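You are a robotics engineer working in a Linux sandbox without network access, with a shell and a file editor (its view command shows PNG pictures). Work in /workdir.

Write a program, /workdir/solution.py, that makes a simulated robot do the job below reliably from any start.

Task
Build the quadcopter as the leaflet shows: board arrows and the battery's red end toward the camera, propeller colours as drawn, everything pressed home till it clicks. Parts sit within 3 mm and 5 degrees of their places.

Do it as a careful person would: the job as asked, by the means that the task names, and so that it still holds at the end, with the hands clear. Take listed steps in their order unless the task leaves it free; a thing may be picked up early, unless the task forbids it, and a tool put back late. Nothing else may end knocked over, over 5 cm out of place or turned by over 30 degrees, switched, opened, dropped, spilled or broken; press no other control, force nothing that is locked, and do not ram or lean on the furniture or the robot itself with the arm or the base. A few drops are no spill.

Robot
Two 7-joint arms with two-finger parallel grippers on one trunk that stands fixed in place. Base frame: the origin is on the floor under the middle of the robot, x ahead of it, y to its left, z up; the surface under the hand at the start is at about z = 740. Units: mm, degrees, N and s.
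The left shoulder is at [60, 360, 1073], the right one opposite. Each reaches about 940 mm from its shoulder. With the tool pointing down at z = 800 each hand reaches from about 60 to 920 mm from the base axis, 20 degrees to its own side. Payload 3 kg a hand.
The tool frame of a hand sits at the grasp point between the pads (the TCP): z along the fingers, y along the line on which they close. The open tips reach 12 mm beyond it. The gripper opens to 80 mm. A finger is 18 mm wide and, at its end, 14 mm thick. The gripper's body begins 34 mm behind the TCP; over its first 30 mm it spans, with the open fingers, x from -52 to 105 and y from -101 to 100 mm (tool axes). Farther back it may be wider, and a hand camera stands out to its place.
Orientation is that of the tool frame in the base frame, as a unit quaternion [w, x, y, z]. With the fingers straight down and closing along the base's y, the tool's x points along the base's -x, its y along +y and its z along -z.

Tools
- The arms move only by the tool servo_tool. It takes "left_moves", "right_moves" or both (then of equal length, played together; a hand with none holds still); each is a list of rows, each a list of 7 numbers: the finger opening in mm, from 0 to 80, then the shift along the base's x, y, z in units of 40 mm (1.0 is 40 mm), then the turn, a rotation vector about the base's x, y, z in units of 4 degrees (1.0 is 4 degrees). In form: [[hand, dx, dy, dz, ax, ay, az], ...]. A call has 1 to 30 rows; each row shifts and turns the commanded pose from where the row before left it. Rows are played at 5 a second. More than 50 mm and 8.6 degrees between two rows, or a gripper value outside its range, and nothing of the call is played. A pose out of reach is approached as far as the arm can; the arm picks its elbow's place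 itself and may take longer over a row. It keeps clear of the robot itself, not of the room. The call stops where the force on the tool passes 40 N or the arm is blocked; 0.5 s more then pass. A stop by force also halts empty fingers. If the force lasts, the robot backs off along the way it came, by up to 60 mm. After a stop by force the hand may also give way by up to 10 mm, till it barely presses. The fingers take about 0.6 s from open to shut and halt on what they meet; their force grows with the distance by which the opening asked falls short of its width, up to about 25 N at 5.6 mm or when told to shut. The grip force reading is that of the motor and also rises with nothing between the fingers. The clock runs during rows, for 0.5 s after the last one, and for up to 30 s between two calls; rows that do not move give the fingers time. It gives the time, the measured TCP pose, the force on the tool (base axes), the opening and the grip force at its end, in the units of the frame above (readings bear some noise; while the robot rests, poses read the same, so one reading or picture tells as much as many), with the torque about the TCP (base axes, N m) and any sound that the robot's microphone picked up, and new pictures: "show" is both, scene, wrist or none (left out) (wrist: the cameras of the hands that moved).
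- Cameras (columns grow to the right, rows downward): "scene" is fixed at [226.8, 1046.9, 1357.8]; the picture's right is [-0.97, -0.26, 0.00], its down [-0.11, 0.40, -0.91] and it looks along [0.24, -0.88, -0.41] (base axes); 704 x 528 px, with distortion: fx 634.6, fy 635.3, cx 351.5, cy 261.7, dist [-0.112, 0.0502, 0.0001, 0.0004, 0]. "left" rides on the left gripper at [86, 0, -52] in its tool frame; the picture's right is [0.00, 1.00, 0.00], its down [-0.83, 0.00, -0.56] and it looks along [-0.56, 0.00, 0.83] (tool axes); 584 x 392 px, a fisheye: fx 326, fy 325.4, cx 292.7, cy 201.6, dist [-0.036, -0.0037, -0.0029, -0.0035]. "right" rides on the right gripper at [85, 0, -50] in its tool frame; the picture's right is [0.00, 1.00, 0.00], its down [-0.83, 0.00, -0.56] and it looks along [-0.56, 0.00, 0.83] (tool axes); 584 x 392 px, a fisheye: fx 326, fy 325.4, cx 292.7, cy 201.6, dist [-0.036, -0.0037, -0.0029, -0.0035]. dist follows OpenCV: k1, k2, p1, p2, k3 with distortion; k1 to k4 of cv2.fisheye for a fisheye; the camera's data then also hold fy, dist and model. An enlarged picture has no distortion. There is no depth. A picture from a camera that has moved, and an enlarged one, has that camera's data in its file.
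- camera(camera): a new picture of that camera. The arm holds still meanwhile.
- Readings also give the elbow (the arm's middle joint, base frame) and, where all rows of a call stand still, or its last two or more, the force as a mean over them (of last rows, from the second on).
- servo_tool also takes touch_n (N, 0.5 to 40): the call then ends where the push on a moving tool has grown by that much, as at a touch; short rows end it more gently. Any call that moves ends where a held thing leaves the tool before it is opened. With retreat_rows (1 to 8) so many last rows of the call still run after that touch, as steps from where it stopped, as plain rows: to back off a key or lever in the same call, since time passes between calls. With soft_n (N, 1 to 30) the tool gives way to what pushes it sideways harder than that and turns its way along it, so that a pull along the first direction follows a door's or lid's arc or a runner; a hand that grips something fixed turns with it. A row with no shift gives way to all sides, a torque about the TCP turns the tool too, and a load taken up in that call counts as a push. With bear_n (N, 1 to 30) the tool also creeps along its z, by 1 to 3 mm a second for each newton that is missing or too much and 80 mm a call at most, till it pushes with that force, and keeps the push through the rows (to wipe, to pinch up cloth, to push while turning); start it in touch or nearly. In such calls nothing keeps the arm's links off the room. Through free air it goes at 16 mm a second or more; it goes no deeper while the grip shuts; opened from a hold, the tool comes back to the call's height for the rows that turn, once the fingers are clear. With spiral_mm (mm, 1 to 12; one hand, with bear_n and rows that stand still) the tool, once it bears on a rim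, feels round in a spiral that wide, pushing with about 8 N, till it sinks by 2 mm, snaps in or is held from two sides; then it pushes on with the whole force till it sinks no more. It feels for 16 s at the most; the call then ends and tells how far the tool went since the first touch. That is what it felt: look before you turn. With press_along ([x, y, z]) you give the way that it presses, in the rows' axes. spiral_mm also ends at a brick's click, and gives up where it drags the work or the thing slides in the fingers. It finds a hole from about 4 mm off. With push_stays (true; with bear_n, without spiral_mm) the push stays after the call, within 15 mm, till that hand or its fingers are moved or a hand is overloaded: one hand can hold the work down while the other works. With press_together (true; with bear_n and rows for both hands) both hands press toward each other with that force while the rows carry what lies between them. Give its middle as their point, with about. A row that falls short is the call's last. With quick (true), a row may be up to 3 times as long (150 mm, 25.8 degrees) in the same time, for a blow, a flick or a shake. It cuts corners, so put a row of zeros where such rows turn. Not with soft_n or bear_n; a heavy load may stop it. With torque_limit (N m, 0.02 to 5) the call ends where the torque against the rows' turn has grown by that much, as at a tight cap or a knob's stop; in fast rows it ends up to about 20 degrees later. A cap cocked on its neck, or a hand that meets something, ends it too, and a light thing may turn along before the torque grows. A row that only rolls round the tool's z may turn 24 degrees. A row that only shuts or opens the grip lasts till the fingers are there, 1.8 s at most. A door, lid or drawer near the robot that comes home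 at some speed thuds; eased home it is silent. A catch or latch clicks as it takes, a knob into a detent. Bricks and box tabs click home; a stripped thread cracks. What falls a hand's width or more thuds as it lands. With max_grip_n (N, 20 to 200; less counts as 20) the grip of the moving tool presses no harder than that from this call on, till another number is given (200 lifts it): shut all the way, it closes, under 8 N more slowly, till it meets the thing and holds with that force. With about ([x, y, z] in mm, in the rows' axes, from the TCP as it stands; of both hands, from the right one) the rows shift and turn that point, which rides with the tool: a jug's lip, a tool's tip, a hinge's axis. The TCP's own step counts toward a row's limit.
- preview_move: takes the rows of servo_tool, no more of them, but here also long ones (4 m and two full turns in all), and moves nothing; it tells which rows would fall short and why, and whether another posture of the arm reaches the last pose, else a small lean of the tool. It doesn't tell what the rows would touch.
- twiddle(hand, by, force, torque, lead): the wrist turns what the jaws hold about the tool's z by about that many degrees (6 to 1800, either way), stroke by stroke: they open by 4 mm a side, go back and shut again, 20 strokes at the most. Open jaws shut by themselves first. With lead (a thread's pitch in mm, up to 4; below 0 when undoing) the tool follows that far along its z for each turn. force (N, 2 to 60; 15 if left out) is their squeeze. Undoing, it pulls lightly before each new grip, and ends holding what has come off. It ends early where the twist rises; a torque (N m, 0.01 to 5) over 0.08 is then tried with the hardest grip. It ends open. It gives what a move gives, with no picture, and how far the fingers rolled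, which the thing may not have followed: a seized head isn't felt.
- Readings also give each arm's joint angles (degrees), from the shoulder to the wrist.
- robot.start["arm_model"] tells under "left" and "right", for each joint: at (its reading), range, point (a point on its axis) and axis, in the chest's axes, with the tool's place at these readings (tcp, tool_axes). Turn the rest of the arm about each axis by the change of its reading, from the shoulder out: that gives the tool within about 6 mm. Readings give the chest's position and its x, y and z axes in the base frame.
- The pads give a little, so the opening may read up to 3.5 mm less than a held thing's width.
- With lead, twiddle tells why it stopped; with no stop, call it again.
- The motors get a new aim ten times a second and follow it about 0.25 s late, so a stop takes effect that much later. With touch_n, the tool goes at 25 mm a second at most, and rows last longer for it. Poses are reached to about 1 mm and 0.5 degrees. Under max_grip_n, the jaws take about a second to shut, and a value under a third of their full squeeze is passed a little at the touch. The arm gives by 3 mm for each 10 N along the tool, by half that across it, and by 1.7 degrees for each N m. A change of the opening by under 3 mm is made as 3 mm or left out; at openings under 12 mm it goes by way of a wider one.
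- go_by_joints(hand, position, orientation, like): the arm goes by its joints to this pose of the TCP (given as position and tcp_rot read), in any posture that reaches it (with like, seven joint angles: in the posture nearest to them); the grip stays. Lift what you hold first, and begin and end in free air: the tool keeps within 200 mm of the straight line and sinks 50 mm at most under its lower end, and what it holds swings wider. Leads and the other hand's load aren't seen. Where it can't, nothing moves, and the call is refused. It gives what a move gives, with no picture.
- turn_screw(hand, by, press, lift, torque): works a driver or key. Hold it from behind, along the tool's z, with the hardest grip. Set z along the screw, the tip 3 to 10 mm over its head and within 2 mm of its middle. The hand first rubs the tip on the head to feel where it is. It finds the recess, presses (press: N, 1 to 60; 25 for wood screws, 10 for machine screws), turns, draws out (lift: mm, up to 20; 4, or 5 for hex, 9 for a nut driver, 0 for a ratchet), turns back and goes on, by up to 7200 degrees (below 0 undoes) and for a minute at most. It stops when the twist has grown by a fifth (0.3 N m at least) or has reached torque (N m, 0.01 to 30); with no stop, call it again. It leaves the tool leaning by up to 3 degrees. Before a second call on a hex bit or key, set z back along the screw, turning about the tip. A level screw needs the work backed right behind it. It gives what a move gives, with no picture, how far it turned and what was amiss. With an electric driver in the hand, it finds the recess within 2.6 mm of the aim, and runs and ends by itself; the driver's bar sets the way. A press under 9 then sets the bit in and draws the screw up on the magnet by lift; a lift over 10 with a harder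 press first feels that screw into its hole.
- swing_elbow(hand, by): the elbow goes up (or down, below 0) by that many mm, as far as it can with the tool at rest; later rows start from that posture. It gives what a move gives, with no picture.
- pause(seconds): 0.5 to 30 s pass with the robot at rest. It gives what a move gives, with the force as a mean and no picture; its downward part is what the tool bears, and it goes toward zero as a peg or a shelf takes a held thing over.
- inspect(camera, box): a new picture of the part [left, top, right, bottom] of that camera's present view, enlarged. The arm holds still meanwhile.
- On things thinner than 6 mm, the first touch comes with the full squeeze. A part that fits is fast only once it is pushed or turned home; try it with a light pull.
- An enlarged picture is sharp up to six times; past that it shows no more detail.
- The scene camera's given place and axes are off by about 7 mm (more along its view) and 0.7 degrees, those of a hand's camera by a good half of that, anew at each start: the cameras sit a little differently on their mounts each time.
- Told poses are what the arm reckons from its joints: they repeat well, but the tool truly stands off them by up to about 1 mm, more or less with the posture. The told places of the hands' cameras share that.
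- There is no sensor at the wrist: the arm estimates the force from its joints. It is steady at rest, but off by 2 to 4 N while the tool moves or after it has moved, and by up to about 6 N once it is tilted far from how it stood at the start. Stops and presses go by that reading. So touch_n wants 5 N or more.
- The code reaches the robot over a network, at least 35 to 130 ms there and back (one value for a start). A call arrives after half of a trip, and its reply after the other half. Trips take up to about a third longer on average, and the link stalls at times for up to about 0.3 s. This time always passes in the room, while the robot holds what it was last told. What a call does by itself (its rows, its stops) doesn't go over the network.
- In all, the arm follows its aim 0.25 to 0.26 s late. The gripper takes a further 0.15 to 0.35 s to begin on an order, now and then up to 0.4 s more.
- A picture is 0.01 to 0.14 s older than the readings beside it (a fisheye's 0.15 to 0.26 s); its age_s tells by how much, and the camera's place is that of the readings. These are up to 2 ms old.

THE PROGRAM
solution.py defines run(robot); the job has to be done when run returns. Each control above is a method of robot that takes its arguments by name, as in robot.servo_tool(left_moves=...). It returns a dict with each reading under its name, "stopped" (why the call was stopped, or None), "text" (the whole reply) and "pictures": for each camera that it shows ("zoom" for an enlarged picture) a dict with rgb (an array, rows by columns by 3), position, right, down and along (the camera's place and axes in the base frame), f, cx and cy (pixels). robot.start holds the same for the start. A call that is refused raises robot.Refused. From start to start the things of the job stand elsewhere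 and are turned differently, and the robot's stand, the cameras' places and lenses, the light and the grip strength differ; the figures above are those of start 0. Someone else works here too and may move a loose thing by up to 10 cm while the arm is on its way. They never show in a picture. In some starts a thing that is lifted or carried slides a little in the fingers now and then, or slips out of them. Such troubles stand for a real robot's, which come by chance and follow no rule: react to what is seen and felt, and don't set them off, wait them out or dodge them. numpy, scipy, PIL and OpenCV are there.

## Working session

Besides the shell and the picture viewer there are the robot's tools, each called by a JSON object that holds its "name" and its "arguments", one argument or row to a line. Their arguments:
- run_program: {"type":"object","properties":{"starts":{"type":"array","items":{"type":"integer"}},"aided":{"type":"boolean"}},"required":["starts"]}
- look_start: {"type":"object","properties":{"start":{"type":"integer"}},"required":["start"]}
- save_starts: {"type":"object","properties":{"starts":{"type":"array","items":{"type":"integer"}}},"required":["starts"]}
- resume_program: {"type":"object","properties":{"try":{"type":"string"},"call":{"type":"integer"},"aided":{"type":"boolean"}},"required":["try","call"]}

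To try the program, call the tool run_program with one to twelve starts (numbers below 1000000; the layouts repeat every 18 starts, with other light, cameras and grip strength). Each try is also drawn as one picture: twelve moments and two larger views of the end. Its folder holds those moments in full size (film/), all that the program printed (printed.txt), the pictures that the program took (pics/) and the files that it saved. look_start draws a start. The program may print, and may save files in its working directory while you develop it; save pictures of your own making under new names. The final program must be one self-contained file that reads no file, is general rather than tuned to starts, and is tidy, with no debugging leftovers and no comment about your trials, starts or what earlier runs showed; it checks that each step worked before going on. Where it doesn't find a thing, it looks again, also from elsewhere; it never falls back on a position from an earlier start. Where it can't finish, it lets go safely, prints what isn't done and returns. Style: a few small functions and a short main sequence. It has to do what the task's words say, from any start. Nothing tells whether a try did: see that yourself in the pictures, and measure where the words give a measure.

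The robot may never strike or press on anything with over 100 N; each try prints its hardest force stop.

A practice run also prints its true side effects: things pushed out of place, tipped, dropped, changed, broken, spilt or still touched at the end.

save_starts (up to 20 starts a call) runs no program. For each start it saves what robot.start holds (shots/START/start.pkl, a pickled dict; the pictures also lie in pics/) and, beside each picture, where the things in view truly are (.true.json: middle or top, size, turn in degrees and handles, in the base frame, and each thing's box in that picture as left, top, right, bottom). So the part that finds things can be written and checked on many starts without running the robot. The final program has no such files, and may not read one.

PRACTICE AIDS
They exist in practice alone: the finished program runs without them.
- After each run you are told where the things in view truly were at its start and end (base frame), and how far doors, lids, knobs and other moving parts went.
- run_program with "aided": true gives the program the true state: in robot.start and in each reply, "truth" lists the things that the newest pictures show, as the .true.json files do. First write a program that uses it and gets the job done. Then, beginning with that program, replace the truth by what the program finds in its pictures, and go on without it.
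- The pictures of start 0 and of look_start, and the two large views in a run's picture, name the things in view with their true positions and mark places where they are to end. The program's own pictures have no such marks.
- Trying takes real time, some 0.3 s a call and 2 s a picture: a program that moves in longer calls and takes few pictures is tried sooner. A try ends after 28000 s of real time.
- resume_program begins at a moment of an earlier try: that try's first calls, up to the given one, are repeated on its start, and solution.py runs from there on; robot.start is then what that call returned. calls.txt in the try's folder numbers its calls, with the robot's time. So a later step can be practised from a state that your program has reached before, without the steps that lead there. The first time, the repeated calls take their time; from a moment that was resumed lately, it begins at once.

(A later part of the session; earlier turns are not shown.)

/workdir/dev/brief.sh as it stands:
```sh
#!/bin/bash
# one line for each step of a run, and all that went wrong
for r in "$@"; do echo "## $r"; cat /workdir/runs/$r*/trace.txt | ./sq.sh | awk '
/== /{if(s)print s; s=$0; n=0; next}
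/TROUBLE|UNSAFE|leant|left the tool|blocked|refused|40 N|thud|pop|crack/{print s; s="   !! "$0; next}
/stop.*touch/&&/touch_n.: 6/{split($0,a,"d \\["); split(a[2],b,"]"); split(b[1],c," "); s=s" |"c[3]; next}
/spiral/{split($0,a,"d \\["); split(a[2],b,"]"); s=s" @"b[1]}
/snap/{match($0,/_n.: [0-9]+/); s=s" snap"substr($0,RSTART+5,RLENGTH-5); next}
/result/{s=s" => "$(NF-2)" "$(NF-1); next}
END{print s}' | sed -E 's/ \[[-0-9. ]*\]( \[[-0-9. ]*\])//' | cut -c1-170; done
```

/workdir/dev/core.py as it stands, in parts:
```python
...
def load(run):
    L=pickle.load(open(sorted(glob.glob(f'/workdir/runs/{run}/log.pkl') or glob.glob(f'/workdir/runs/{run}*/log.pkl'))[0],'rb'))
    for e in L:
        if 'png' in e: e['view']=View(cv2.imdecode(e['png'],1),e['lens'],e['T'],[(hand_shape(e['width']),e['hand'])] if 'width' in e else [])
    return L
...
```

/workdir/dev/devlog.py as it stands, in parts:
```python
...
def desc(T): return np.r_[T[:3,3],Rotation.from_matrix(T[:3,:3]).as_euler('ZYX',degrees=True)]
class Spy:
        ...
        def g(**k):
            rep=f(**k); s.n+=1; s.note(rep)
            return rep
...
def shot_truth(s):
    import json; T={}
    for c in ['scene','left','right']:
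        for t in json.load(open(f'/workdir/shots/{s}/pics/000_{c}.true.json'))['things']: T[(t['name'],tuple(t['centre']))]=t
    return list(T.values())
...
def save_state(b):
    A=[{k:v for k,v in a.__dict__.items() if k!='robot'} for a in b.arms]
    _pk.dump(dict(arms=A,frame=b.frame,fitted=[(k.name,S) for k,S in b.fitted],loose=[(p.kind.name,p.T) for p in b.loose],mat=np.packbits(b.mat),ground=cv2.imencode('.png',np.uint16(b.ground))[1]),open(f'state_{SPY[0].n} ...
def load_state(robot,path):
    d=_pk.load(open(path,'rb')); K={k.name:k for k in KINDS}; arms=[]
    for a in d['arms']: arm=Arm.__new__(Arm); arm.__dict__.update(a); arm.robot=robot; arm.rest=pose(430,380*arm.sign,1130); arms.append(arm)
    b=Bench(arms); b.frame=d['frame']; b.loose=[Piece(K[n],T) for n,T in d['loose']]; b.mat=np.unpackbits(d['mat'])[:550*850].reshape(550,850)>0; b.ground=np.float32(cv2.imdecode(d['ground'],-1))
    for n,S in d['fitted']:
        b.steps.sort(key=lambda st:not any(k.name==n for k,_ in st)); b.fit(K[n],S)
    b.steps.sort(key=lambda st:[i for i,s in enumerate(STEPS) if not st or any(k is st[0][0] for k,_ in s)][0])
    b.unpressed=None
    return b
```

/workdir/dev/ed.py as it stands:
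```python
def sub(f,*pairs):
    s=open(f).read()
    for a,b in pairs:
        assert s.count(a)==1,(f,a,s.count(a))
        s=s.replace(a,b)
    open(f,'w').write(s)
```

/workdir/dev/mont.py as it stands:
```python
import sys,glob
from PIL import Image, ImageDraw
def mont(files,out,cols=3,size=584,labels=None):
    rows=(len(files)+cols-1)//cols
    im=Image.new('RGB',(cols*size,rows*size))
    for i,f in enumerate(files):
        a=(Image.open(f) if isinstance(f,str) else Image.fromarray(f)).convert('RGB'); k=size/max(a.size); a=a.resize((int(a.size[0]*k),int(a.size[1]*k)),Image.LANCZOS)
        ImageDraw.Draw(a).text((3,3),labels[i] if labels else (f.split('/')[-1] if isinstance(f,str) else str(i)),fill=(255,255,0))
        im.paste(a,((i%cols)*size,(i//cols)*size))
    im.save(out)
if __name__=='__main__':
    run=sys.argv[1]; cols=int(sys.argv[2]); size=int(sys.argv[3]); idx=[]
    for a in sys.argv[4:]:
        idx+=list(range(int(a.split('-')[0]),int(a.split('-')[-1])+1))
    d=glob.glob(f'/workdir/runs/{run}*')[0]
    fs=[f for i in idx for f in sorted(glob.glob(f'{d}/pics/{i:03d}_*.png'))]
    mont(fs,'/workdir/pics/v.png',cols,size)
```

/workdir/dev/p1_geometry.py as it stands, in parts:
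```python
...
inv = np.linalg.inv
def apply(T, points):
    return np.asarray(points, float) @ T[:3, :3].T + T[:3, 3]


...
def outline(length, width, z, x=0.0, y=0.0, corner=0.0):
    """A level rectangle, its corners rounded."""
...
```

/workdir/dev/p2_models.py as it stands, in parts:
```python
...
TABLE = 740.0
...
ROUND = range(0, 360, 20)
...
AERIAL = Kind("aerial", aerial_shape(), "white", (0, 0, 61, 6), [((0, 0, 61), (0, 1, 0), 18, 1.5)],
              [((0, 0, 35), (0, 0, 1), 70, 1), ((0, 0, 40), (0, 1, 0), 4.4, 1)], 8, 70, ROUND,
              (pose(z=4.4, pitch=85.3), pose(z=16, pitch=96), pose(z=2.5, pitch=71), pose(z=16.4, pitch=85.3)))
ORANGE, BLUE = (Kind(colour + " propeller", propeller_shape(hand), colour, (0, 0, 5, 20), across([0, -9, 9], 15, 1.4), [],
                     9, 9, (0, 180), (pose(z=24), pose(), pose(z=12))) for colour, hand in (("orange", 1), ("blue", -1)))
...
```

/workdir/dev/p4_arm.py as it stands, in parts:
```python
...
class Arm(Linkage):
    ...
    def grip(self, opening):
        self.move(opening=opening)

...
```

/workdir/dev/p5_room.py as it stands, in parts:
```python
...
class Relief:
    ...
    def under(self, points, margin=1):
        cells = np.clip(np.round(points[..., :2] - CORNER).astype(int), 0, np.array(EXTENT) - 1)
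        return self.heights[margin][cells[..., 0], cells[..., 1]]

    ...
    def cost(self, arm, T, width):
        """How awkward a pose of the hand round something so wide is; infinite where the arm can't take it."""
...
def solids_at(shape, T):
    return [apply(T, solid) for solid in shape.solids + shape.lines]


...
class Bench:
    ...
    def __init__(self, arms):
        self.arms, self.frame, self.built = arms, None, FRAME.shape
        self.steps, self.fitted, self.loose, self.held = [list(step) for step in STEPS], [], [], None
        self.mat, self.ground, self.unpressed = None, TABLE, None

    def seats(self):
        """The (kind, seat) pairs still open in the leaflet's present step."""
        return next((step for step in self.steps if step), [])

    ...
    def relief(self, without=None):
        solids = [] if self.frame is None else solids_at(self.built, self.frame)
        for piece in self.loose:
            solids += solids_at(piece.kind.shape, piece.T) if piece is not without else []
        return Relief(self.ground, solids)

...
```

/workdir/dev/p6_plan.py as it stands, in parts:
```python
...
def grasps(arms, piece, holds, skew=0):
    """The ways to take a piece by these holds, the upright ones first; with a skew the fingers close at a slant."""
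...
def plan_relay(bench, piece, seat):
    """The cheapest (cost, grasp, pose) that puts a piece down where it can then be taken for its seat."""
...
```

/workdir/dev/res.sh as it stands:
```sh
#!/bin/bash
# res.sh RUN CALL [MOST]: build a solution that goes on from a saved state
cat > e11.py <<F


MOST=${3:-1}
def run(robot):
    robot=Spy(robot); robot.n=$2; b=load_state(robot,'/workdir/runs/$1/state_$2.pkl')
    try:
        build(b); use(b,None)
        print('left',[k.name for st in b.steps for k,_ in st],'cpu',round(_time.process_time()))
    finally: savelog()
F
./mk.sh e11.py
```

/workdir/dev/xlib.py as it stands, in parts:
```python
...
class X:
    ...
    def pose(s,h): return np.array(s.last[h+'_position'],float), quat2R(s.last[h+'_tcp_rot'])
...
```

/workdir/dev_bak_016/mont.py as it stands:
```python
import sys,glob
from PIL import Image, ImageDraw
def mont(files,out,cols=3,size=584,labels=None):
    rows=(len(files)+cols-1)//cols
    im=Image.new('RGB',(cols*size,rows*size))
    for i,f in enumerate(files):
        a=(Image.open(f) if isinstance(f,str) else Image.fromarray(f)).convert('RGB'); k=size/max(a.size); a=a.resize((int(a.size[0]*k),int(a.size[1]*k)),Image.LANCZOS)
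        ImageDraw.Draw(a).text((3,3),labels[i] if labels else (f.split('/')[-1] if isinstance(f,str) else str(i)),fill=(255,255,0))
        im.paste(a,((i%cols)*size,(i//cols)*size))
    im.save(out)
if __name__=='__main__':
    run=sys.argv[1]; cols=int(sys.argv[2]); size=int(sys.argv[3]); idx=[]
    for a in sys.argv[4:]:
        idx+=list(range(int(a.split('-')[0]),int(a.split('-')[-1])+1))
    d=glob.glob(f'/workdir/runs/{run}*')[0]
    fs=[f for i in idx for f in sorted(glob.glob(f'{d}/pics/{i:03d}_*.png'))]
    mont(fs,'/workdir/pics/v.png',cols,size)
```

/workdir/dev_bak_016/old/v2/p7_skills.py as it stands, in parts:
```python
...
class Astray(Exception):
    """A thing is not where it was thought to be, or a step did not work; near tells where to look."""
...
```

```bash
cd /workdir/dev; cat p7_skills.py
```

```text
# ---------------------------------------------------------------- looking closely

def around(shape, T, margin):
    return np.vstack([apply(T, shape.corners) + step for step in margin * np.r_[np.eye(3), -np.eye(3)]])


def see_frame(bench, arm, *blockers):
    """Measures the frame again."""
    view = arm.picture(around(bench.built, bench.frame, 8), blockers)
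    slack = [3, 3, 0.7, 0.2, 0.2, 2]
    T, support = refine([view], bench.built, bench.frame, slack, (3, 2, 1.2, 0.7, 0.5))
    if support < 0.68:
        other = locate(view, bench.built, turned(bench.frame, FRAME.shape, range(-9, 10, 3)), 25, slack, detail=1.0)
        T, support = max((T, support), other, key=lambda fit: fit[1])
    note("frame", view, support, T, bench.frame, arm)  #dev
    if support < 0.56:
        raise Astray("the frame has moved", bench.frame[:3, 3])
    bench.frame = T


def see_piece(bench, arm, piece):
    """Measures a loose piece again."""
    view = arm.picture(around(piece.kind.shape, piece.T, 14), [(bench.built, bench.frame)])
    T, support = identify(view, piece.kind, apply(piece.T, piece.kind.patch[:3]), 13, piece.T)
    note("piece " + piece.kind.name, view, support, T, piece.T, arm)  #dev
    if support < 0.6:
        raise Astray("the " + piece.kind.name + " has moved", piece.T[:3, 3])
    piece.T = T @ pose(yaw=heading(T[:3, :2].T @ piece.T[:3, 0])) if piece.kind is MOTOR else T


def check_hold(grasp):
    if grasp.arm.width < 1.5:
        raise Astray("the " + grasp.piece.kind.name + " is not in the fingers", grasp.arm.T[:3, 3])


def see_load(grasp):
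    """Measures how the piece sits in the fingers."""
    arm, shape = grasp.arm, grasp.piece.kind.shape
    check_hold(grasp)
    view = arm.picture(around(shape, arm.T @ inv(grasp.G), 8))
    start, slack, spans = arm.T @ inv(grasp.G), [2, 2, 2, 2, 2, 2], (2, 1.2, 0.7, 0.4, 0.25)
    T, support = refine([view], shape, start, slack, spans)
    if support < 0.72:
        guesses = [arm.T @ pose(0.56 * depth, 0, -0.83 * depth, pitch=pitch) @ inv(grasp.G)
                   for depth in (-6, -3, 0, 3, 6) for pitch in range(-18, 19, 6)]
        other = refine([view], shape, locate(view, shape, guesses, 8, slack, False, 3.0)[0], slack, spans)
        T, support = max((T, support), other, key=lambda fit: fit[1])
    note("load " + grasp.piece.kind.name, view, support, T, start, arm)  #dev
    if support < 0.5:
        raise Astray("the " + grasp.piece.kind.name + " sits askew in the fingers", arm.T[:3, 3])
    grasp.G = inv(T) @ arm.T


def see_seat(bench, arm, kind, seat):
    """How far a part stands off its seat (mm, with 0.4 for each degree of lean); infinite if it isn't seen there."""
    place = bench.frame @ seat
    view = arm.picture(around(kind.shape, place, 12), [(bench.built, bench.frame)])
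    T, support = max((refine([view], kind.shape, pose(z=z) @ place, [1, 1, 2, 2, 2, 3], (1.5, 1, 0.7, 0.4))
                      for z in (0, 1.5, 3)), key=lambda fit: fit[1])
    note("seat " + kind.name, view, support, T, place, arm)  #dev
    if support < 0.66 or facing_right(view, kind, T) < -0.2:
        return np.inf
    return max(np.linalg.norm((T - place)[:3, 3]), 0.4 * angle(T[:3, 2], place[:3, 2]))


# ---------------------------------------------------------------- looking round

def park(bench, arm):
    if np.linalg.norm((arm.T - arm.rest)[:3, 3]) > 20:
        travel(arm, bench.relief(), arm.rest)


def use(bench, arm):
    """Gets the other arm out of the way."""
    for other in bench.arms:
        if other is not arm:
            park(bench, other)


def zoom_in(arm, kind, spot, shape):
    reach = 1.3 * kind.patch[3] + 6 + 20 * (kind is FRAME)
    size = np.linalg.norm(shape.corners - kind.patch[:3], axis=1).max() + reach / 2
    view = arm.picture(spot + np.r_[ring(size, -12), ring(size, 25)])
    T, support = identify(view, kind, spot, reach, shape=shape)
    note("spot " + kind.name, view, support, T, T, arm, spot=spot)  #dev
    return T, support


def scan(bench, arm):
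    """Looks from where the arm stands for whatever is missing.  Gives the chart of that view."""
    view = arm.picture()
    note("survey", view, 0, None, None, arm)  #dev
    chart = Chart(view)
    for spot in chart.spots(FRAME)[:3]:
        if bench.frame is None:
            T, support = zoom_in(arm, FRAME, spot, bench.built)
            bench.frame = T if support > 0.58 else None
    for kind in KINDS if bench.frame is not None and arm.calibrated else []:
        spots, misses = (spot for spot in chart.spots(kind) if not bench.claimed(spot)), 0
        while bench.missing(kind) > 0 and misses < 3 and (spot := next(spots, None)) is not None:
            T, support = zoom_in(arm, kind, spot, kind.shape)
            if support > 0.68 and not bench.claimed(apply(T, kind.patch[:3])):
                bench.loose.append(Piece(kind, T))
            else:
                misses += 1
    return chart


def stands(bench, arm, offset=0):
    """Poses high over the arm's own half of the table."""
    x = (600 if bench.frame is None else bench.frame[0, 3]) - offset
    near, far = np.clip([x - 130, x + 40], 380, 680)
    return [pose(a, arm.sign * (b + offset) - 15, 1085, 0, pitch)
            for a, b, pitch in [(far, 40, 12), (near, 40, 25), (near, 290, 25), (far, 290, 12)]]


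def survey(bench, arm, offset=0, done=lambda: False):
    """Scans from one stand after the other.  Gives the charts."""
    charts = []
    for stand in stands(bench, arm, offset):
        if not done():
            use(bench, arm)
            travel(arm, bench.relief(), stand, opening=80)
            charts.append(scan(bench, arm))
    return charts


def seek(bench, done):
    """Surveys with one arm and the other, then from other stands, till done."""
    for offset, arm in itertools.product((0, 70), bench.arms):
        survey(bench, arm, offset, done)
    return done()


def calibrate(bench, arm):
    """Finds how the camera really sits on the hand from four views of the frame."""
    relief, middle, told, seen = bench.relief(), apply(bench.frame, [0, 0, DECK]), [], []
    use(bench, arm)
    for yaw, pitch in [(0, 15), (70, 0), (-10, -15), (-85, 0)]:
        poses = [arm.facing(middle, heading(middle - arm.shoulder) + arm.sign * yaw * share, pitch + lean, 250)
                 for share in (1, 0.7, 0.4) for lean in (0, 10, -10, -20)]
        stand = next((T for T in poses if arm.ease(T) > 12), None)
        if stand is not None:
            travel(arm, relief, stand)
            view = arm.picture(around(FRAME.shape, bench.frame, 22))
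            guesses = [shift(depth * unit(middle - view.eye)) @ T for depth in (0, -8, 8, -16, 16)
                       for T in turned(bench.frame, FRAME.shape, (0, -3, 3))]
            start = search(view, FRAME.shape, guesses, 28, 1.0)[0][1]
            T, support = refine([view], FRAME.shape, start, [15, 15, 15, 3, 3, 3], (4, 3, 2, 1.2, 0.7, 0.4))
            note("calib", view, support, T, bench.frame, arm)  #dev
            if support > 0.6:
                told.append(view.T @ inv(arm.correction))
                seen.append(inv(view.T) @ T)
    marks = np.array([(x, y, 22) for x, y in CUPS] + [(0, 0, 120)])
    level = pose(*bench.frame[:2, 3], TABLE, heading(bench.frame[:3, 0]))

    def misfit(v):
        frame = level @ pose(*v[6:])
        return np.r_[np.ravel([apply(a @ twist(v[:6]) @ b, marks) - apply(frame, marks) for a, b in zip(told, seen)]),
                     2 * v[8], 0.05 * v[:3]]

    fit = least_squares(misfit, np.zeros(10), loss="soft_l1", f_scale=0.7, x_scale=[1, 1, 1, .005, .005, .005, 1, 1, 1, .5])
    trace("calibrated", arm.side, len(seen), fit.x * [1, 1, 1, 57.3, 57.3, 57.3, 1, 1, 1, 1], np.std(fit.fun))  #dev
    if len(seen) < 3 or np.std(fit.fun) > 0.8:
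        raise Astray("the frame did not hold still", middle)
    arm.correction, arm.calibrated, bench.frame = twist(fit.x[:6]), True, level @ pose(*fit.x[6:])


def look_round(bench):
    """Finds the frame, sets the cameras right by it, and maps the pieces and their surroundings."""
    charts = []
    if not seek(bench, lambda: bench.frame is not None):
        raise Astray("the frame is nowhere to be seen", [550, 0])
    for arm in bench.arms:
        if not arm.calibrated:
            calibrate(bench, arm)
        charts += survey(bench, arm)
    bench.mat, bench.ground, wall = read_ground(charts)
    for arm in bench.arms:
        arm.room = np.clip(min([y for y in arm.sign * wall if y > 0], default=700) - 130, 400, 560)
    seek(bench, lambda: not any(map(bench.missing, KINDS)))


# ---------------------------------------------------------------- handling

def take(bench, grasp):
    """Picks a piece up.  Tells False, and leaves it, if a close look shows that this grasp won't do."""
    arm, piece = grasp.arm, grasp.piece
    use(bench, arm)
    travel(arm, bench.relief(), pose(z=45) @ piece.T @ grasp.G, opening=grasp.width + PLAY)
    expected = piece.T @ grasp.G
    see_piece(bench, arm, piece)
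    goal = piece.T @ grasp.G
    if np.linalg.norm(untwist(inv(goal) @ expected) * [1, 1, 2, 30, 30, 30]) > 6:
        return False
    if arm.settle(pose(z=28) @ goal) and arm.move(pose(z=7) @ goal, stride=4, touch_n=9):
        arm.move(goal, stride=1.8, touch_n=9)
    if (arm.T - goal)[2, 3] > 2.5:
        raise Astray("something is in the way of the fingers", goal[:3, 3])
    arm.grip(0)
    grasp.G = inv(piece.T) @ arm.T
    bench.held = grasp
    arm.move(pose(z=18) @ arm.aim, stride=6)
    trace("   took", arm.width, grasp.width)  #dev
    check_hold(grasp)
    return True


def carry(bench, grasp, goal):
    travel(grasp.arm, bench.relief(grasp.piece), goal, grasp.load())
    check_hold(grasp)


def release(bench, grasp):
    grasp.arm.grip(grasp.arm.width + 9)
    bench.held = None
    grasp.arm.move(pose(z=45) @ grasp.arm.aim, stride=12)


def set_down(bench, grasp, T):
    """Puts the held piece on the table."""
    carry(bench, grasp, pose(z=15) @ T @ grasp.G)
    with suppress(Astray):
        see_load(grasp)
    grasp.arm.move(pose(z=-2) @ T @ grasp.G, stride=2, touch_n=6)
    grasp.piece.T = T
    release(bench, grasp)


def line_up(bench, grasp, seat):
    """Brings the held piece to just over its seat.  Gives the hand's pose for the piece being home."""
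    arm, kind = grasp.arm, grasp.piece.kind
    for height in (kind.entry + 6, kind.entry + 2):
        see_load(grasp)
        see_frame(bench, arm, (kind.shape, arm.T @ inv(grasp.G)))
        goal = bench.frame @ seat @ grasp.G
        arm.settle(pose(z=height) @ goal)
    return goal


def lower(bench, grasp, goal):
    """Lowers the held piece gently, and feels for the way in where it catches.  Tells whether it went in."""
    arm = grasp.arm
    arm.ref = goal  #dev
    arm.move(pose(z=-1) @ goal, stride=1.4, touch_n=6)
    check_hold(grasp)
    if (arm.T - goal)[2, 3] > 2 and not bench.clicked():
        arm.feel()
        check_hold(grasp)
    if (arm.T - goal)[2, 3] < 2.9 or bench.clicked():
        return True
    arm.move(pose(z=grasp.piece.kind.entry + 8) @ arm.aim, stride=3)
    return False


def put_in(bench, grasp, seat):
    """Brings the held piece into its seat and lets it go."""
    arm, kind = grasp.arm, grasp.piece.kind
    carry(bench, grasp, pose(z=kind.entry + 20) @ bench.frame @ seat @ grasp.G)
    for other in bench.arms:
        other.sounds = ""
    if not any(lower(bench, grasp, line_up(bench, grasp, seat)) for _ in range(3)):
        raise Astray("the " + kind.name + " does not go in", arm.T[:3, 3])
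    see_frame(bench, arm, (kind.shape, arm.T @ inv(grasp.G)))
    if np.linalg.norm((bench.frame @ seat @ grasp.G - arm.T)[:2, 3]) > 4:
        raise Astray("the frame has moved", bench.frame[:3, 3])
    release(bench, grasp)
    arm.ref = None  #dev
    bench.loose.remove(grasp.piece)
    see_frame(bench, arm, (kind.shape, bench.frame @ seat))
    if see_seat(bench, arm, kind, seat) > 4:
        raise Astray("the " + kind.name + " is not in its seat", arm.T[:3, 3])
    bench.fit(kind, seat)


def press_home(bench, kind, seat):
    """Presses a seated part with the finger tips, harder and harder till it clicks, and checks that it is home."""
    cost, arm, place = plan_press(bench, kind, seat)
    trace("press", arm.side, round(cost), desc(bench.frame @ place))  #dev
    use(bench, arm)
    travel(arm, bench.relief(), pose(z=16) @ bench.frame @ place, opening=9)
    see_frame(bench, arm)
    goal = bench.frame @ place
    arm.settle(pose(z=10) @ goal)
    arm.ref = goal  #dev
    arm.move(pose(z=-1) @ goal, stride=2, touch_n=6)
    if (arm.T - goal)[2, 3] > 6:
        raise Astray("something is in the way of the fingers", goal[:3, 3])
    for force in (15, 23, 30) if kind is GREEN else (15, 23, 30, 35):
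        if not bench.clicked():
            arm.press(force)
    arm.move(pose(z=1) @ arm.T, pose(z=45) @ arm.T, stride=8)
    arm.ref = None  #dev
    see_frame(bench, arm)
    offset = see_seat(bench, arm, kind, seat)
    trace("result", kind.name, "clicked", bench.clicked(), round(offset, 1), 0)  #dev
    if offset > 2.5 or not (bench.clicked() or kind is GREEN):
        raise Astray("the " + kind.name + " has not clicked home", goal[:3, 3])
    bench.unpressed = None


def advance(bench):
    """Puts the easiest piece of the present step in, or where it can be taken for that."""
    plans = [(*plan_direct(bench, piece, seat), piece, seat) for kind, seat in bench.seats()
             for piece in bench.loose if piece.kind is kind]
    if not plans:
        raise Astray("the " + bench.seats()[0][0].name + " is nowhere to be seen", bench.frame[:3, 3])
    cost, grasp, turned_seat, piece, seat = min(plans, key=lambda plan: plan[0])
    relay = plan_relay(bench, piece, seat) if cost > (150 if piece.kind is AERIAL else 60) else [np.inf]
    if relay[0] < cost:
        trace("== relay", piece.kind.name, round(relay[0]), relay[1].arm.side, desc(piece.T @ relay[1].G), desc(relay[2]))  #dev
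        if take(bench, relay[1]):
            set_down(bench, *relay[1:])
    elif grasp is None:
        raise Astray("the " + piece.kind.name + " is out of reach", piece.T[:3, 3])
    else:
        trace("==", piece.kind.name, round(cost), grasp.arm.side, desc(piece.T @ grasp.G), desc(bench.frame @ turned_seat @ grasp.G))  #dev
        if take(bench, grasp):
            put_in(bench, grasp, turned_seat)


# ---------------------------------------------------------------- when something goes wrong

def free_hands(bench):
    """Lifts the hands clear, and lays a piece that is still held on a bare part of the mat."""
    grasp = bench.held
    for arm in bench.arms:
        if arm.T[2, 3] < TABLE + 120:
            arm.move(pose(z=35) @ arm.aim, stride=8)
    if grasp is not None and grasp.arm.width > 2.5:
        relief = bench.relief(grasp.piece)
        grasp.width = grasp.arm.width + 1
        places = [laid_at(grasp.piece, spot, yaw) for spot in free_spots(bench, relief, grasp.piece.kind.shape.radius + 18)[:25]
                  for yaw in range(0, 360, 45)]
        set_down(bench, grasp, min(places, key=lambda T: grasp.cost(relief, T) + np.linalg.norm((T - grasp.arm.T)[:2, 3]) / 10))
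    if grasp is not None:
        bench.loose.remove(grasp.piece)
        bench.held = None
    return grasp.arm.T[:2, 3] if grasp else None


def look_again(bench, near):
    """Forgets what lay near a place and finds it anew, from close by first."""
    relief, spot = bench.relief(), np.r_[near, TABLE]
    options = [(arm, arm.facing(spot, heading(spot - arm.shoulder) + turn, pitch, 300))
               for arm in bench.arms for turn in (0, -40, 40) for pitch in (20, 8, -5)]
    arm, stand = min(options, key=lambda option: relief.cost(*option, 69) - option[1][0, 2] * 30
                     + np.linalg.norm((option[1] - option[0].T)[:3, 3]) / 10)
    use(bench, arm)
    travel(arm, relief, stand, opening=80)
    bench.loose = [piece for piece in bench.loose if np.linalg.norm(piece.T[:2, 3] - near) > 110]
    try:
        if np.linalg.norm(bench.frame[:2, 3] - near) < 200:
            see_frame(bench, arm)
            for kind, seat in list(bench.seats()):
                if bench.missing(kind) > 0 and see_seat(bench, arm, kind, seat) < 4:
                    bench.fit(kind, seat)
    except Astray:
        bench.frame = None
    scan(bench, arm)
    if not seek(bench, lambda: bench.frame is not None and not any(map(bench.missing, KINDS))) and bench.frame is None:
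        raise Astray("the frame is nowhere to be seen", near)


def recover(bench, near):
    laid = free_hands(bench)
    look_again(bench, near if laid is None else laid)


def build(bench):
    """Works through the leaflet, and looks again whenever something goes wrong."""
    trouble, troubles = None, 0
    for _ in range(120):
        try:
            if bench.mat is None or bench.frame is None:
                bench.frame = None
                look_round(bench)
            elif trouble:
                recover(bench, trouble.near)
            elif bench.unpressed:
                press_home(bench, *bench.unpressed)
            elif bench.seats():
                save_state(bench)  #dev
                advance(bench)
            trouble = None
        except Astray as error:
            print("Trouble:", error)
            trace("TROUBLE", error, error.near)  #dev
            trouble, troubles = error, troubles + 1
            if troubles > MOST:
                return
```

```bash
cd /workdir/dev; cat ed.py; cat core.py | head -40; cat multi.py; grep -h -B6 "left the tool" ../runs/*/trace.txt | grep -E "==|left the tool" | cut -c1-200; ls ../runs | tr '\n' ' '
```

```text
def sub(f,*pairs):
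    s=open(f).read()
    for a,b in pairs:
        assert s.count(a)==1,(f,a,s.count(a))
        s=s.replace(a,b)
    open(f,'w').write(s)
import glob,pickle,os,sys
for f in sorted(glob.glob('/workdir/dev/p[0-9]_*.py'))+['/workdir/dev/devlog.py']: exec(compile(open(f).read(),f,'exec'))
def load(run):
    L=pickle.load(open(sorted(glob.glob(f'/workdir/runs/{run}/log.pkl') or glob.glob(f'/workdir/runs/{run}*/log.pkl'))[0],'rb'))
    for e in L:
        if 'png' in e: e['view']=View(cv2.imdecode(e['png'],1),e['lens'],e['T'],[(hand_shape(e['width']),e['hand'])] if 'width' in e else [])
    return L
def draw(view,items,k=1,crop=None):
    im=cv2.resize(view.rgb,None,fx=k,fy=k,interpolation=cv2.INTER_CUBIC)
    for shape,T in items:
        _,px,_,_=view.edges(shape,T)
        for p in (px+0.5)*k-0.5: cv2.circle(im,(int(round(p[0]*8)),int(round(p[1]*8))),int(5*k),(255,0,255),-1,cv2.LINE_AA,3)
    return im
from mont import mont
BYNAME={k.name:k for k in KINDS+[FRAME]}
class Fake:
    def __init__(s,n): s.start=pickle.load(open(f'/workdir/shots/{n}/start.pkl','rb'))
from core import *
ims=[];lab=[]
for spec in sys.argv[3:]:
    run,ns=spec.split(':'); ns=[int(n) for n in ns.split(',')]
    for e in load(run):
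        if e.get('n') in ns and 'view' in e:
            t=e['tag'].split(' ',1); shape=BYNAME[t[1]].shape if len(t)>1 and t[1] in BYNAME else FRAME.shape
            ims.append(draw(e['view'],[(shape,e['fit'])] if e.get('fit') is not None else [])); lab.append(f"{run} {e['n']} {e['tag']} {e['support']:.2f}")
mont(ims,'/workdir/pics/v.png',int(sys.argv[1]),int(sys.argv[2]),lab)
[495   679s] == motor 9 right [ 563.37 -333.04  761.35   79.98   12.      0.  ] [568.92  38.25 777.51  95.37  12.02  -0.06]
[503   698s]     r {} d  miss [-292.9    32.12  -67.35] F [ 0.3  1.6 -3.1] w 0.0 ['stopped in row 5 (right hand): the held thing left the tool; the commanded pose is now the measured one']
[233   334s] == canopy 18 right [ 598.14 -304.33  759.79  -20.81    0.      0.  ] [578.18 126.   775.81 166.08  -0.03  -0.02]
[241   353s]     r {} d  miss [-180.93  206.53  -15.14] F [-0.8 -0.6 -0.7] w 19.6 ['stopped in row 9 (right hand): the held thing left the tool; the commanded pose is now the measured one']
[ 64    85s] == green board 32 right [ 401.81 -477.84  757.01  -54.64   12.     -0.  ] [664.3  -85.02 773.05 175.24  12.05   0.07]
[ 72   101s]     r {} d  miss [-148.95  183.4   -45.78] F [-0.9  0.6 -1. ] w 0.0 ['stopped in row 9 (right hand): the held thing left the tool; the commanded pose is now the measured one']
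002_start7 003_start7 004_start7 005_start7 006_start7 007_start7 008_start7 009_start7 010_start7 011_start16 011_start2 012_start1 012_start14 012_start16 012_start8 013_start2 014_start2 015_start2 016_start2 017_start1 017_start7 017_start8 018_start1 019_start1 020_start10 020_start12 020_start14 020_start3 
```

```bash
cd /workdir/dev; cp -r /workdir/dev /workdir/dev_bak_020 2>/dev/null; python3 - <<'E'
from ed import sub
sub('p5_room.py',
('''        self.mat, self.ground, self.unpressed = None, TABLE, None
''','''        self.mat, self.ground, self.snags, self.unpressed = None, TABLE, [], None
'''),
('''        solids = [] if self.frame is None else solids_at(self.built, self.frame)
''','''        solids = self.snags + ([] if self.frame is None else solids_at(self.built, self.frame))
'''))
sub('p7_skills.py',
('''        guesses = [arm.T @ pose(0.56 * depth, 0, -0.83 * depth, pitch=pitch) @ inv(grasp.G)
                   for depth in (-6, -3, 0, 3, 6) for pitch in range(-18, 19, 6)]
''','''        yaws = range(-24, 25, 8) if grasp.piece.kind in (ORANGE, BLUE) else [0]
        guesses = [arm.T @ pose(0.56 * depth, 0, -0.83 * depth, pitch=pitch) @ inv(grasp.G) @ pose(yaw=yaw)
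                   for depth in (-6, -3, 0, 3, 6) for pitch in range(-18, 19, 6) for yaw in yaws]
'''),
('''    if (arm.T - goal)[2, 3] > 2.5:
        raise Astray("something is in the way of the fingers", goal[:3, 3])
    arm.grip(0)
    grasp.G = inv(piece.T) @ arm.T
    bench.held = grasp
''','''    if (arm.T - goal)[2, 3] > 2.5:
        bench.snags += [apply(arm.T, outline(16, 12, -12, y=side * (arm.width / 2 + 7))) for side in (1, -1)]
        raise Astray("something is in the way of the fingers", goal[:3, 3])
    arm.grip(0)
    grasp.G = inv(piece.T) @ arm.T
    bench.held, bench.snags = grasp, []
'''),
('''    elif grasp is None:
''','''    elif grasp is None:
        bench.snags = []
'''))
sub('devlog.py',("frame=b.frame,fitted","frame=b.frame,snags=b.snags,fitted"),("b.frame=d['frame'];","b.frame=d['frame']; b.snags=d.get('snags',[]);"))
E
./brief.sh 020_start14 | tail -22; ls ../runs/020_start14/ | grep state | tr '\n' ' '; ./res.sh 020_start14 355 4
```

```text
[227 370s] == motor 0 left |5.1 @2.1 0 0.2 snap15 => True 0.2
[261 438s] == motor 0 right |4.0 @-1.2 2.0 0.6 snap23 => True 0.3
[294 504s] == motor 0 right |0.7 |1.4 snap23 => True 0.4
[323 544s] == motor 11 left |5.2 @-1.7 -2.7 0.3 |1.5 snap15 => True 0.5
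[355 610s] == aerial 107 left
   !! [360 623s] TROUBLE something is in the way of the fingers [837.5 187.1]
[365 630s] == aerial 106 left
   !! [370 643s] TROUBLE something is in the way of the fingers [837.4 187.1]
[375 650s] == aerial 106 left
   !! [381 665s] TROUBLE something is in the way of the fingers [837.4 187.1]
[386 672s] == aerial 106 left
   !! [391 686s] TROUBLE something is in the way of the fingers [837.5 187.2]
[396 693s] == aerial 106 left
   !! [400 705s] TROUBLE something is in the way of the fingers [837.4 187.0]
[405 712s] == aerial 106 left
   !! [411 727s] TROUBLE something is in the way of the fingers [837.3 187.2]
[416 734s] == aerial 106 left
   !! [422 748s] TROUBLE something is in the way of the fingers [837.5 187.2]
[427 756s] == aerial 106 left
   !! [433 771s] TROUBLE something is in the way of the fingers [837.6 187.4]
[438 778s] == aerial 106 left
   !! [442 790s] TROUBLE something is in the way of the fingers [837.6 187.0]
state_129.pkl state_163.pkl state_196.pkl state_227.pkl state_261.pkl state_294.pkl state_323.pkl state_355.pkl state_365.pkl state_375.pkl state_386.pkl state_396.pkl state_405.pkl state_416.pkl state_427.pkl state_438.pkl state_57.pkl state_91.pkl 
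```

{"name": "resume_program", "arguments": {
  "try": "020_start14",
  "call": 355
}}

```text
start 14: the program ran to its end; ended at 682 s after 37 calls; force stops 0; side effects: none; picture: runs/021_start14/film.png
truly, at the start (base frame, mm): quadcopter frame middle [633.0, -55.0, 760.0], turned 171.0 degrees; green motor board middle [515.0, -237.0, 745.0], turned 29.0 degrees; purple flight board middle [563.0, -524.0, 745.0], turned 0.0 degrees; black camera middle [554.0, -301.0, 751.0], turned -165.0 degrees; yellow flight battery middle [807.0, -127.0, 750.0], turned 148.0 degrees; red canopy middle [569.0, -383.0, 755.0], turned 165.0 degrees; white aerial middle [865.0, 185.0, 754.0], turned 37.0 degrees; quadcopter motor middle [587.0, -229.0, 754.0], turned 135.0 degrees; quadcopter motor middle [600.0, 217.0, 754.0], turned -42.0 degrees; quadcopter motor middle [643.0, -244.0, 754.0], turned 2.0 degrees; quadcopter motor middle [801.0, 52.0, 754.0], turned 165.0 degrees; orange propeller middle [709.0, -317.0, 768.0], turned -94.0 degrees; orange propeller middle [724.0, 236.0, 768.0], turned -109.0 degrees; blue propeller middle [764.0, -324.0, 768.0], turned -95.0 degrees; blue propeller middle [777.0, 223.0, 768.0], turned -106.0 degrees; long peg board middle [777.0, 223.0, 755.0], turned -104.0 degrees
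truly, at the end (base frame, mm): quadcopter frame middle [628.0, -61.0, 760.0], turned 168.0 degrees; black camera middle [544.0, -44.0, 767.0], turned 167.0 degrees; yellow flight battery middle [663.0, -68.0, 767.0], turned 169.0 degrees; red canopy middle [595.0, -54.0, 772.0], turned 169.0 degrees; white aerial middle [865.0, 185.0, 754.0], turned 36.0 degrees; quadcopter motor middle [714.0, 5.0, 771.0], turned 143.0 degrees; quadcopter motor middle [534.0, -126.0, 771.0], turned -71.0 degrees; quadcopter motor middle [681.0, -155.0, 771.0], turned 10.0 degrees; quadcopter motor middle [567.0, 35.0, 771.0], turned 114.0 degrees; orange propeller middle [709.0, -317.0, 768.0], turned -94.0 degrees; orange propeller middle [724.0, 236.0, 768.0], turned -109.0 degrees; blue propeller middle [764.0, -324.0, 768.0], turned -95.0 degrees; blue propeller middle [778.0, 223.0, 768.0], turned -106.0 degrees; brown mailer right front ear middle [521.0, 551.0, 741.0], turned to -0.0 degrees (shut 90.0, open 0.0); brown mailer right inner wall middle [599.0, 481.0, 741.0], turned to -0.0 degrees (shut 90.0, open 0.0); blue receiver box middle [649.0, 371.0, 748.0], turned 8.0 degrees
truly, parts that move: brown mailer right front ear turns from 90 (shut) to 0 (open) degrees: -0 at the start, -0 to -0 on the way, -0 at the end; brown mailer right inner wall turns from 90 (shut) to 0 (open) degrees: -0 at the start, -0 to -0 on the way, -0 at the end
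Trouble: something is in the way of the fingers
Trouble: the aerial is out of reach
Trouble: something is in the way of the fingers
Trouble: the aerial is out of reach
Trouble: something is in the way of the fingers
left ['aerial', 'orange propeller', 'blue propeller', 'orange propeller', 'blue propeller'] cpu 10
```

```bash
cd /workdir/dev; cat ../runs/021_start14/trace.txt | cut -c1-230 | head -40; python3 multi.py 3 500 021_start14:$(python3 -c "
from core import *
print(','.join(str(e['n']) for e in load('021_start14')[:6]))")
```

```text
[355   612s] == aerial 107 left [836.2  187.76 767.02 177.79  27.     0.  ] [711.24 -73.75 821.7  -71.57 -43.91  -0.22]
[357   617s]    piece aerial 0.79 [-0.24  0.72 -1.47 -0.56  0.07  0.11]
[361   623s]     l {'touch_n': 9} d  miss [-2.92 -0.1   4.01] F [-1.3 -0.2  7.4] w 28.9 []
[362   624s]     l {'touch_n': 9} d  miss [-6.    0.34 10.41] F [-0.8 -1.5  0.8] w 28.5 ["stopped in row 4 (left hand): the force on the tool changed by as much as was asked; the commanded pose now lies on the row's line, as far a
[362   624s] TROUBLE something is in the way of the fingers [837.62 187.07]
[366   632s]    spot blue propeller 0.83 [776.63 222.98 764.22  73.86   0.03  -0.02]
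[367   632s]    spot aerial 0.8 [896.32 185.01 743.17 178.8   70.72   1.27]
[367   632s] TROUBLE the aerial is out of reach [896.32 185.01]
[370   636s]    spot aerial 0.8 [896.68 184.41 743.23 179.42  70.72   1.81]
[370   636s] == aerial 105 left [837.79 186.98 767.35 177.71  27.     0.  ] [711.29 -73.87 821.67 -71.61 -43.66  -0.25]
[371   643s]     l {} d  miss [ 1.67 -1.17 -0.33] F [ 0.1 -1.   1. ] w 28.5 []
[372   643s]    piece aerial 0.79 [ 0.57 -0.44 -0.04 -0.55  0.23  0.03]
[376   649s]     l {'touch_n': 9} d  miss [-2.48 -0.22  4.96] F [-1.3 -0.9  2. ] w 28.5 ["stopped in row 7 (left hand): the force on the tool changed by as much as was asked; the commanded pose now lies on the row's line, as far a
[376   649s] TROUBLE something is in the way of the fingers [837.56 187.43]
[380   656s]    spot blue propeller 0.84 [776.77 222.98 764.29  73.89   0.04  -0.02]
[381   656s]    spot aerial 0.8 [896.53 185.   743.38 178.79  70.75   1.21]
[381   656s] TROUBLE the aerial is out of reach [896.53 185.  ]
[384   660s]    spot aerial 0.8 [896.93 184.6  743.07 179.35  70.71   1.75]
[384   660s] == aerial 105 left [838.05 187.18 767.2  177.69  27.     0.  ] [711.29 -73.88 821.67 -71.6  -43.65  -0.25]
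[386   667s]    piece aerial 0.8 [ 0.44 -0.22  0.6  -0.57  0.17  0.01]
[390   673s]     l {'touch_n': 9} d  miss [-2.4   0.15  4.16] F [-3.   0.   8.6] w 29.2 []
[391   675s]     l {'touch_n': 9} d  miss [-5.51  0.19 10.43] F [-0.8  0.   3.6] w 29.2 ["stopped in row 4 (left hand): the force on the tool changed by as much as was asked; the commanded pose now lies on the row's line, as far a
[391   675s] TROUBLE something is in the way of the fingers [837.27 187.41]
```

View /workdir/pics/v.png

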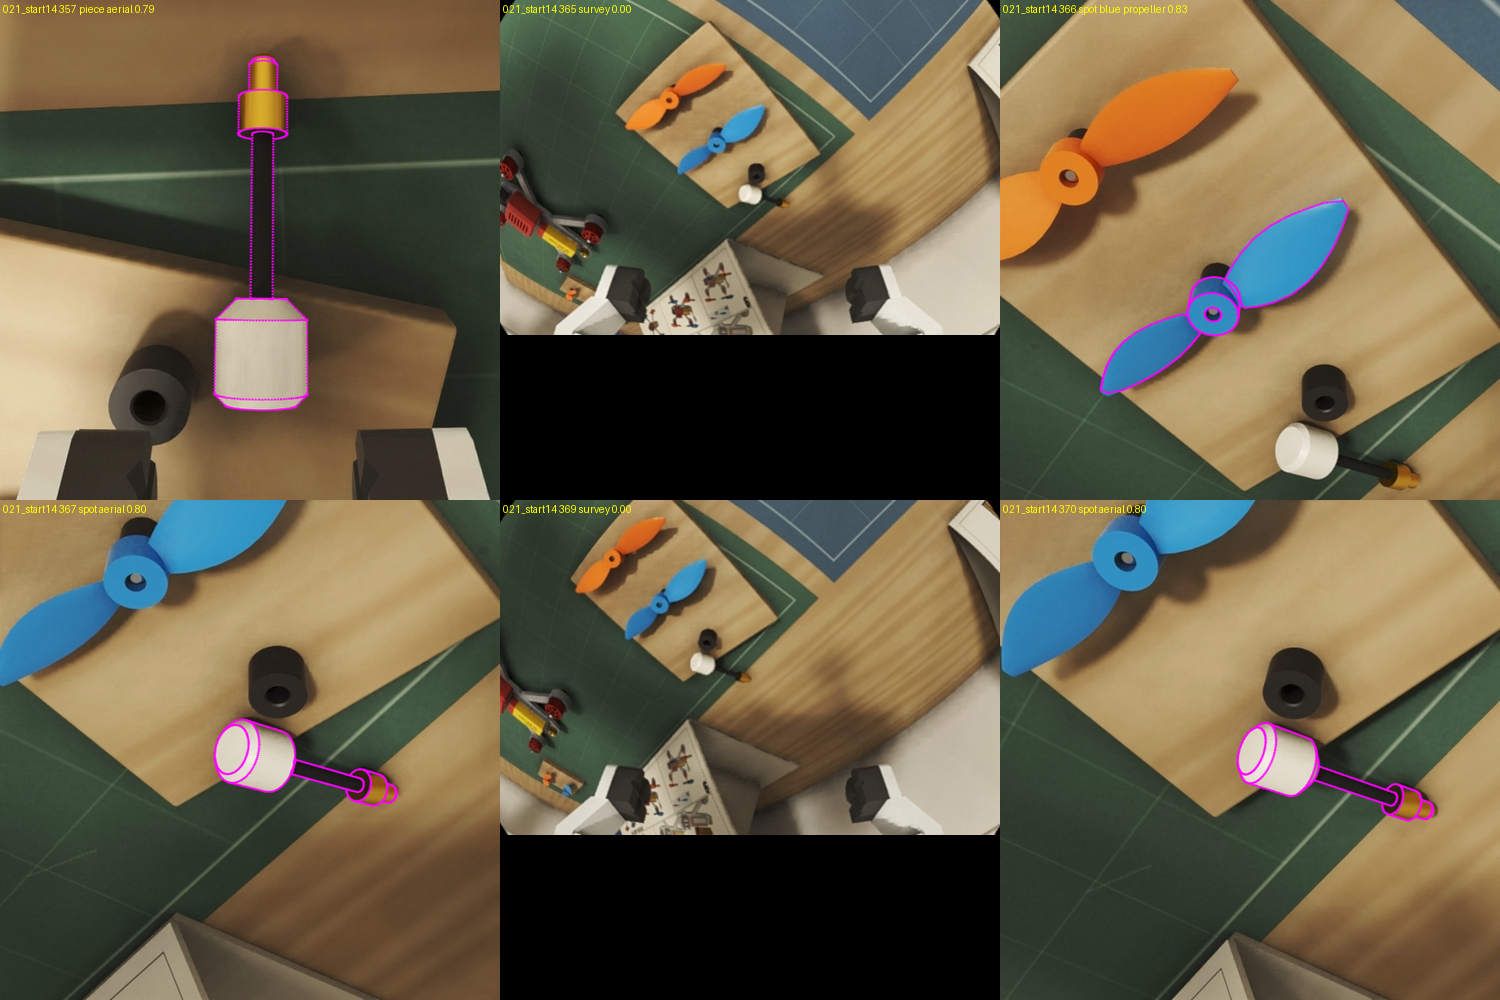

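```bash
cd /workdir/dev; ls ../shots | tr '\n' ' '; cat plans.py; ls ../runs/021_start14/ | grep state; cat > t1.py <<'E'
from core import *
b=load_state(None,'/workdir/runs/021_start14/state_367.pkl')
p=[p for p in b.loose if p.kind is AERIAL][0]
print(desc(p.T), [s.mean(0) for s in b.snags])
rel=b.relief(p)
for s,w in ((61,18),(40,4.4),(32,4.4),(26,4.4),(12,10)):
    for skew in (0,24,-24):
        o=sorted(((g.cost(rel,p.T),i,g) for i,g in enumerate(grasps(b.arms,p,[((0,0,s),(0,1,0),w,1)],skew))),key=lambda o:o[:2])
        print(s,skew,[(round(c,0),desc(p.T@g.G).round(0).tolist()) for c,_,g in o[:3] if c<1e9])
for y in range(160,225,5): print(y,' '.join('%2d'%(rel.under(np.array([x,y]))-740) for x in range(810,920,5)))
E
python3 t1.py
```

```text
0 1 10 11 12 13 14 15 16 17 2 3 4 5 6 7 8 9 from core import *
import time
def walkthrough(b,verbose=True):
    bad=0
    while b.seats():
        t=time.process_time()
        plans=[(*plan_direct(b,piece,seat),piece,seat) for kind,seat in b.seats() for piece in b.loose if piece.kind is kind]
        if not plans: print('  missing',b.seats()[0][0].name); b.fit(*b.seats()[0]); continue
        cost,grasp,ts,piece,seat=min(plans,key=lambda p:p[0])
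        s=f'{piece.kind.name} {desc(piece.T)[:4].round()} direct {cost:.0f}'
        if cost>(150 if piece.kind is AERIAL else 60):
            r=plan_relay(b,piece,seat); s+=f' relay {r[0]:.0f}'
            if r[0]<cost:
                s+=f' {r[1].arm.side} {desc(piece.T@r[1].G).round()} -> {desc(r[2])[:4].round()}'
                piece.T=r[2]; cost,grasp,ts=plan_direct(b,piece,seat); s+=f' then {cost:.0f}'
        if grasp is not None: s+=f' {grasp.arm.side} {desc(piece.T@grasp.G)[3:5].round()} {desc(b.frame@ts@grasp.G)[3:5].round()}'
        b.loose.remove(piece); b.fit(piece.kind,seat if ts is None else ts)
        pc=plan_press(b,piece.kind,seat)
        if verbose or cost>45 or 'relay' in s or pc[0]>200: print(' ',s,'press',round(min(pc[0],999)),f'{time.process_time()-t:.1f}s',flush=True)
if __name__=='__main__':
    for p in sys.argv[1:]:
        print(p); walkthrough(load_state(None,p),False)
state_355.pkl
state_367.pkl
state_370.pkl
state_381.pkl
state_384.pkl
[896.32 185.01 743.17 178.8   70.72   1.27] [array([842.89, 165.31, 767.72]), array([844.65, 207.77, 768.42])]
61 0 []
61 24 []
61 -24 []
40 0 []
40 24 []
40 -24 []
32 0 []
32 24 []
32 -24 []
26 0 []
26 24 []
26 -24 []
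12 0 [(np.float64(44.0), [884.0, 186.0, 756.0, 178.0, 27.0, 0.0]), (np.float64(47.0), [884.0, 186.0, 756.0, 178.0, 21.0, 0.0])]
12 24 []
12 -24 []
160 12 12 12 12 12 31 31 31 31  0  0  0  0  0  0  0  0  0  0  0  0  0
165 12 12 12 12 12 31 31 31 31  0  0  0  0  0  0  0  0  0  0  0  0  0
170 12 12 12 12 12 31 31 31 31  0  0  0  0  0  0  0  0  0  0  0  0  0
175 12 12 12 12 12 12 12 12  0  0  0  0  0  0  0  0  0  0  0  0  0  0
180 12 12 12 12 12 12 12 12 12  0  0  0  0  0  0  0  0  0  0  0  0  0
185 12 12 12 12 12 12 12 12 12 12 12 12 12  0  0  0  0  0  0  0  0  0
190 12 12 12 12 12 12 12 12 12 12  0  0  0  0  0  0  0  0  0  0  0  0
195 12 12 12 12 12 12 12 12 12 12  0  0  0  0  0  0  0  0  0  0  0  0
200 12 12 12 12 12 12 12 32 32 12  0  0  0  0  0  0  0  0  0  0  0  0
205 12 12 12 12 12 12 32 32 32 12  0  0  0  0  0  0  0  0  0  0  0  0
210 12 12 12 12 12 12 32 32 32 12  0  0  0  0  0  0  0  0  0  0  0  0
215 12 12 12 12 12 12 32 32 12 12  0  0  0  0  0  0  0  0  0  0  0  0
220 12 12 12 12 12 12 12 12 12 12 12 12 12  0  0  0  0  0  0  0  0  0
```

{"name": "save_starts", "arguments": {
  "starts": [32,50]
}}

```text
shots/32: start.pkl, pics/000_scene.true.json, pics/000_right.true.json, pics/000_left.true.json
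shots/50: start.pkl, pics/000_scene.true.json, pics/000_right.true.json, pics/000_left.true.json
```

```bash
cd /workdir/dev; python3 - <<'E'
from ed import sub
sub('p2_models.py',
('''[((0, 0, 35), (0, 0, 1), 70, 1), ((0, 0, 40), (0, 1, 0), 4.4, 1)], 8, 70, ROUND,''',
'''[((0, 0, 35), (0, 0, 1), 70, 1), ((0, 0, 40), (0, 1, 0), 4.4, 1), ((0, 0, 12), (0, 1, 0), 10, 1)], 8, 70, ROUND,'''))
from core import *
for s in (14,32,50):
    print(s,[(t['centre'],t['yaw']) for t in shot_truth(s) if 'aerial' in t['name'] or 'frame' in t['name']])
b=load_state(None,'/workdir/runs/021_start14/state_367.pkl')
p=[p for p in b.loose if p.kind is AERIAL][0]
r=plan_relay(b,p,b.seats()[0][1]); print(r[0],desc(p.T@r[1].G),desc(r[2]),desc(r[2]@r[1].G))
E
./res.sh 020_start14 355 4
```

```text
14 [([633.0, -55.0, 760.0], 171.0), ([865.0, 185.0, 754.0], 37.0)]
32 [([633.0, -55.0, 760.0], 171.0), ([865.0, 185.0, 754.0], 37.0)]
50 [([633.0, -55.0, 760.0], 171.0), ([865.0, 185.0, 754.0], 37.0)]
182.41189022545922 [883.93 185.55 756.12 177.6   21.     0.  ] [ 517.82  147.93  742.5  -121.2    70.72    1.27] [ 511.15  137.47  755.45 -122.4    21.      0.  ]
```

{"name": "resume_program", "arguments": {
  "try": "020_start14",
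  "call": 355
}}

```text
start 14: the program ran to its end; ended at 952 s after 196 calls; force stops 0; side effects: none; picture: runs/023_start14/film.png
truly, at the start (base frame, mm): quadcopter frame middle [633.0, -55.0, 760.0], turned 171.0 degrees; green motor board middle [515.0, -237.0, 745.0], turned 29.0 degrees; purple flight board middle [563.0, -524.0, 745.0], turned 0.0 degrees; black camera middle [554.0, -301.0, 751.0], turned -165.0 degrees; yellow flight battery middle [807.0, -127.0, 750.0], turned 148.0 degrees; red canopy middle [569.0, -383.0, 755.0], turned 165.0 degrees; white aerial middle [865.0, 185.0, 754.0], turned 37.0 degrees; quadcopter motor middle [587.0, -229.0, 754.0], turned 135.0 degrees; quadcopter motor middle [600.0, 217.0, 754.0], turned -42.0 degrees; quadcopter motor middle [643.0, -244.0, 754.0], turned 2.0 degrees; quadcopter motor middle [801.0, 52.0, 754.0], turned 165.0 degrees; orange propeller middle [709.0, -317.0, 768.0], turned -94.0 degrees; orange propeller middle [724.0, 236.0, 768.0], turned -109.0 degrees; blue propeller middle [764.0, -324.0, 768.0], turned -95.0 degrees; blue propeller middle [777.0, 223.0, 768.0], turned -106.0 degrees; long peg board middle [777.0, 223.0, 755.0], turned -104.0 degrees
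truly, at the end (base frame, mm): quadcopter frame middle [625.0, -63.0, 760.0], turned 167.0 degrees; black camera middle [541.0, -44.0, 767.0], turned 166.0 degrees; yellow flight battery middle [659.0, -71.0, 767.0], turned 168.0 degrees; red canopy middle [592.0, -56.0, 772.0], turned 167.0 degrees; white aerial middle [710.0, -82.0, 793.0], turned 121.0 degrees; quadcopter motor middle [712.0, 2.0, 771.0], turned 142.0 degrees; quadcopter motor middle [530.0, -126.0, 771.0], turned -72.0 degrees; quadcopter motor middle [676.0, -159.0, 771.0], turned 9.0 degrees; quadcopter motor middle [565.0, 34.0, 771.0], turned 113.0 degrees; orange propeller middle [530.0, -126.0, 781.0], turned -12.0 degrees; orange propeller middle [712.0, 2.0, 781.0], turned -13.0 degrees; blue propeller middle [565.0, 34.0, 781.0], turned -13.0 degrees; blue propeller middle [676.0, -159.0, 781.0], turned 168.0 degrees; brown mailer right front ear middle [521.0, 551.0, 741.0], turned to -0.0 degrees (shut 90.0, open 0.0); brown mailer right inner wall middle [599.0, 481.0, 741.0], turned to -0.0 degrees (shut 90.0, open 0.0); blue receiver box middle [649.0, 371.0, 748.0], turned 8.0 degrees
truly, parts that move: brown mailer right inner wall turns from 90 (shut) to 0 (open) degrees: -0 at the start, -0 to -0 on the way, -0 at the end; brown mailer right front ear turns from 90 (shut) to 0 (open) degrees: -0 at the start, -0 to -0 on the way, -0 at the end
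Trouble: something is in the way of the fingers
left [] cpu 56
```

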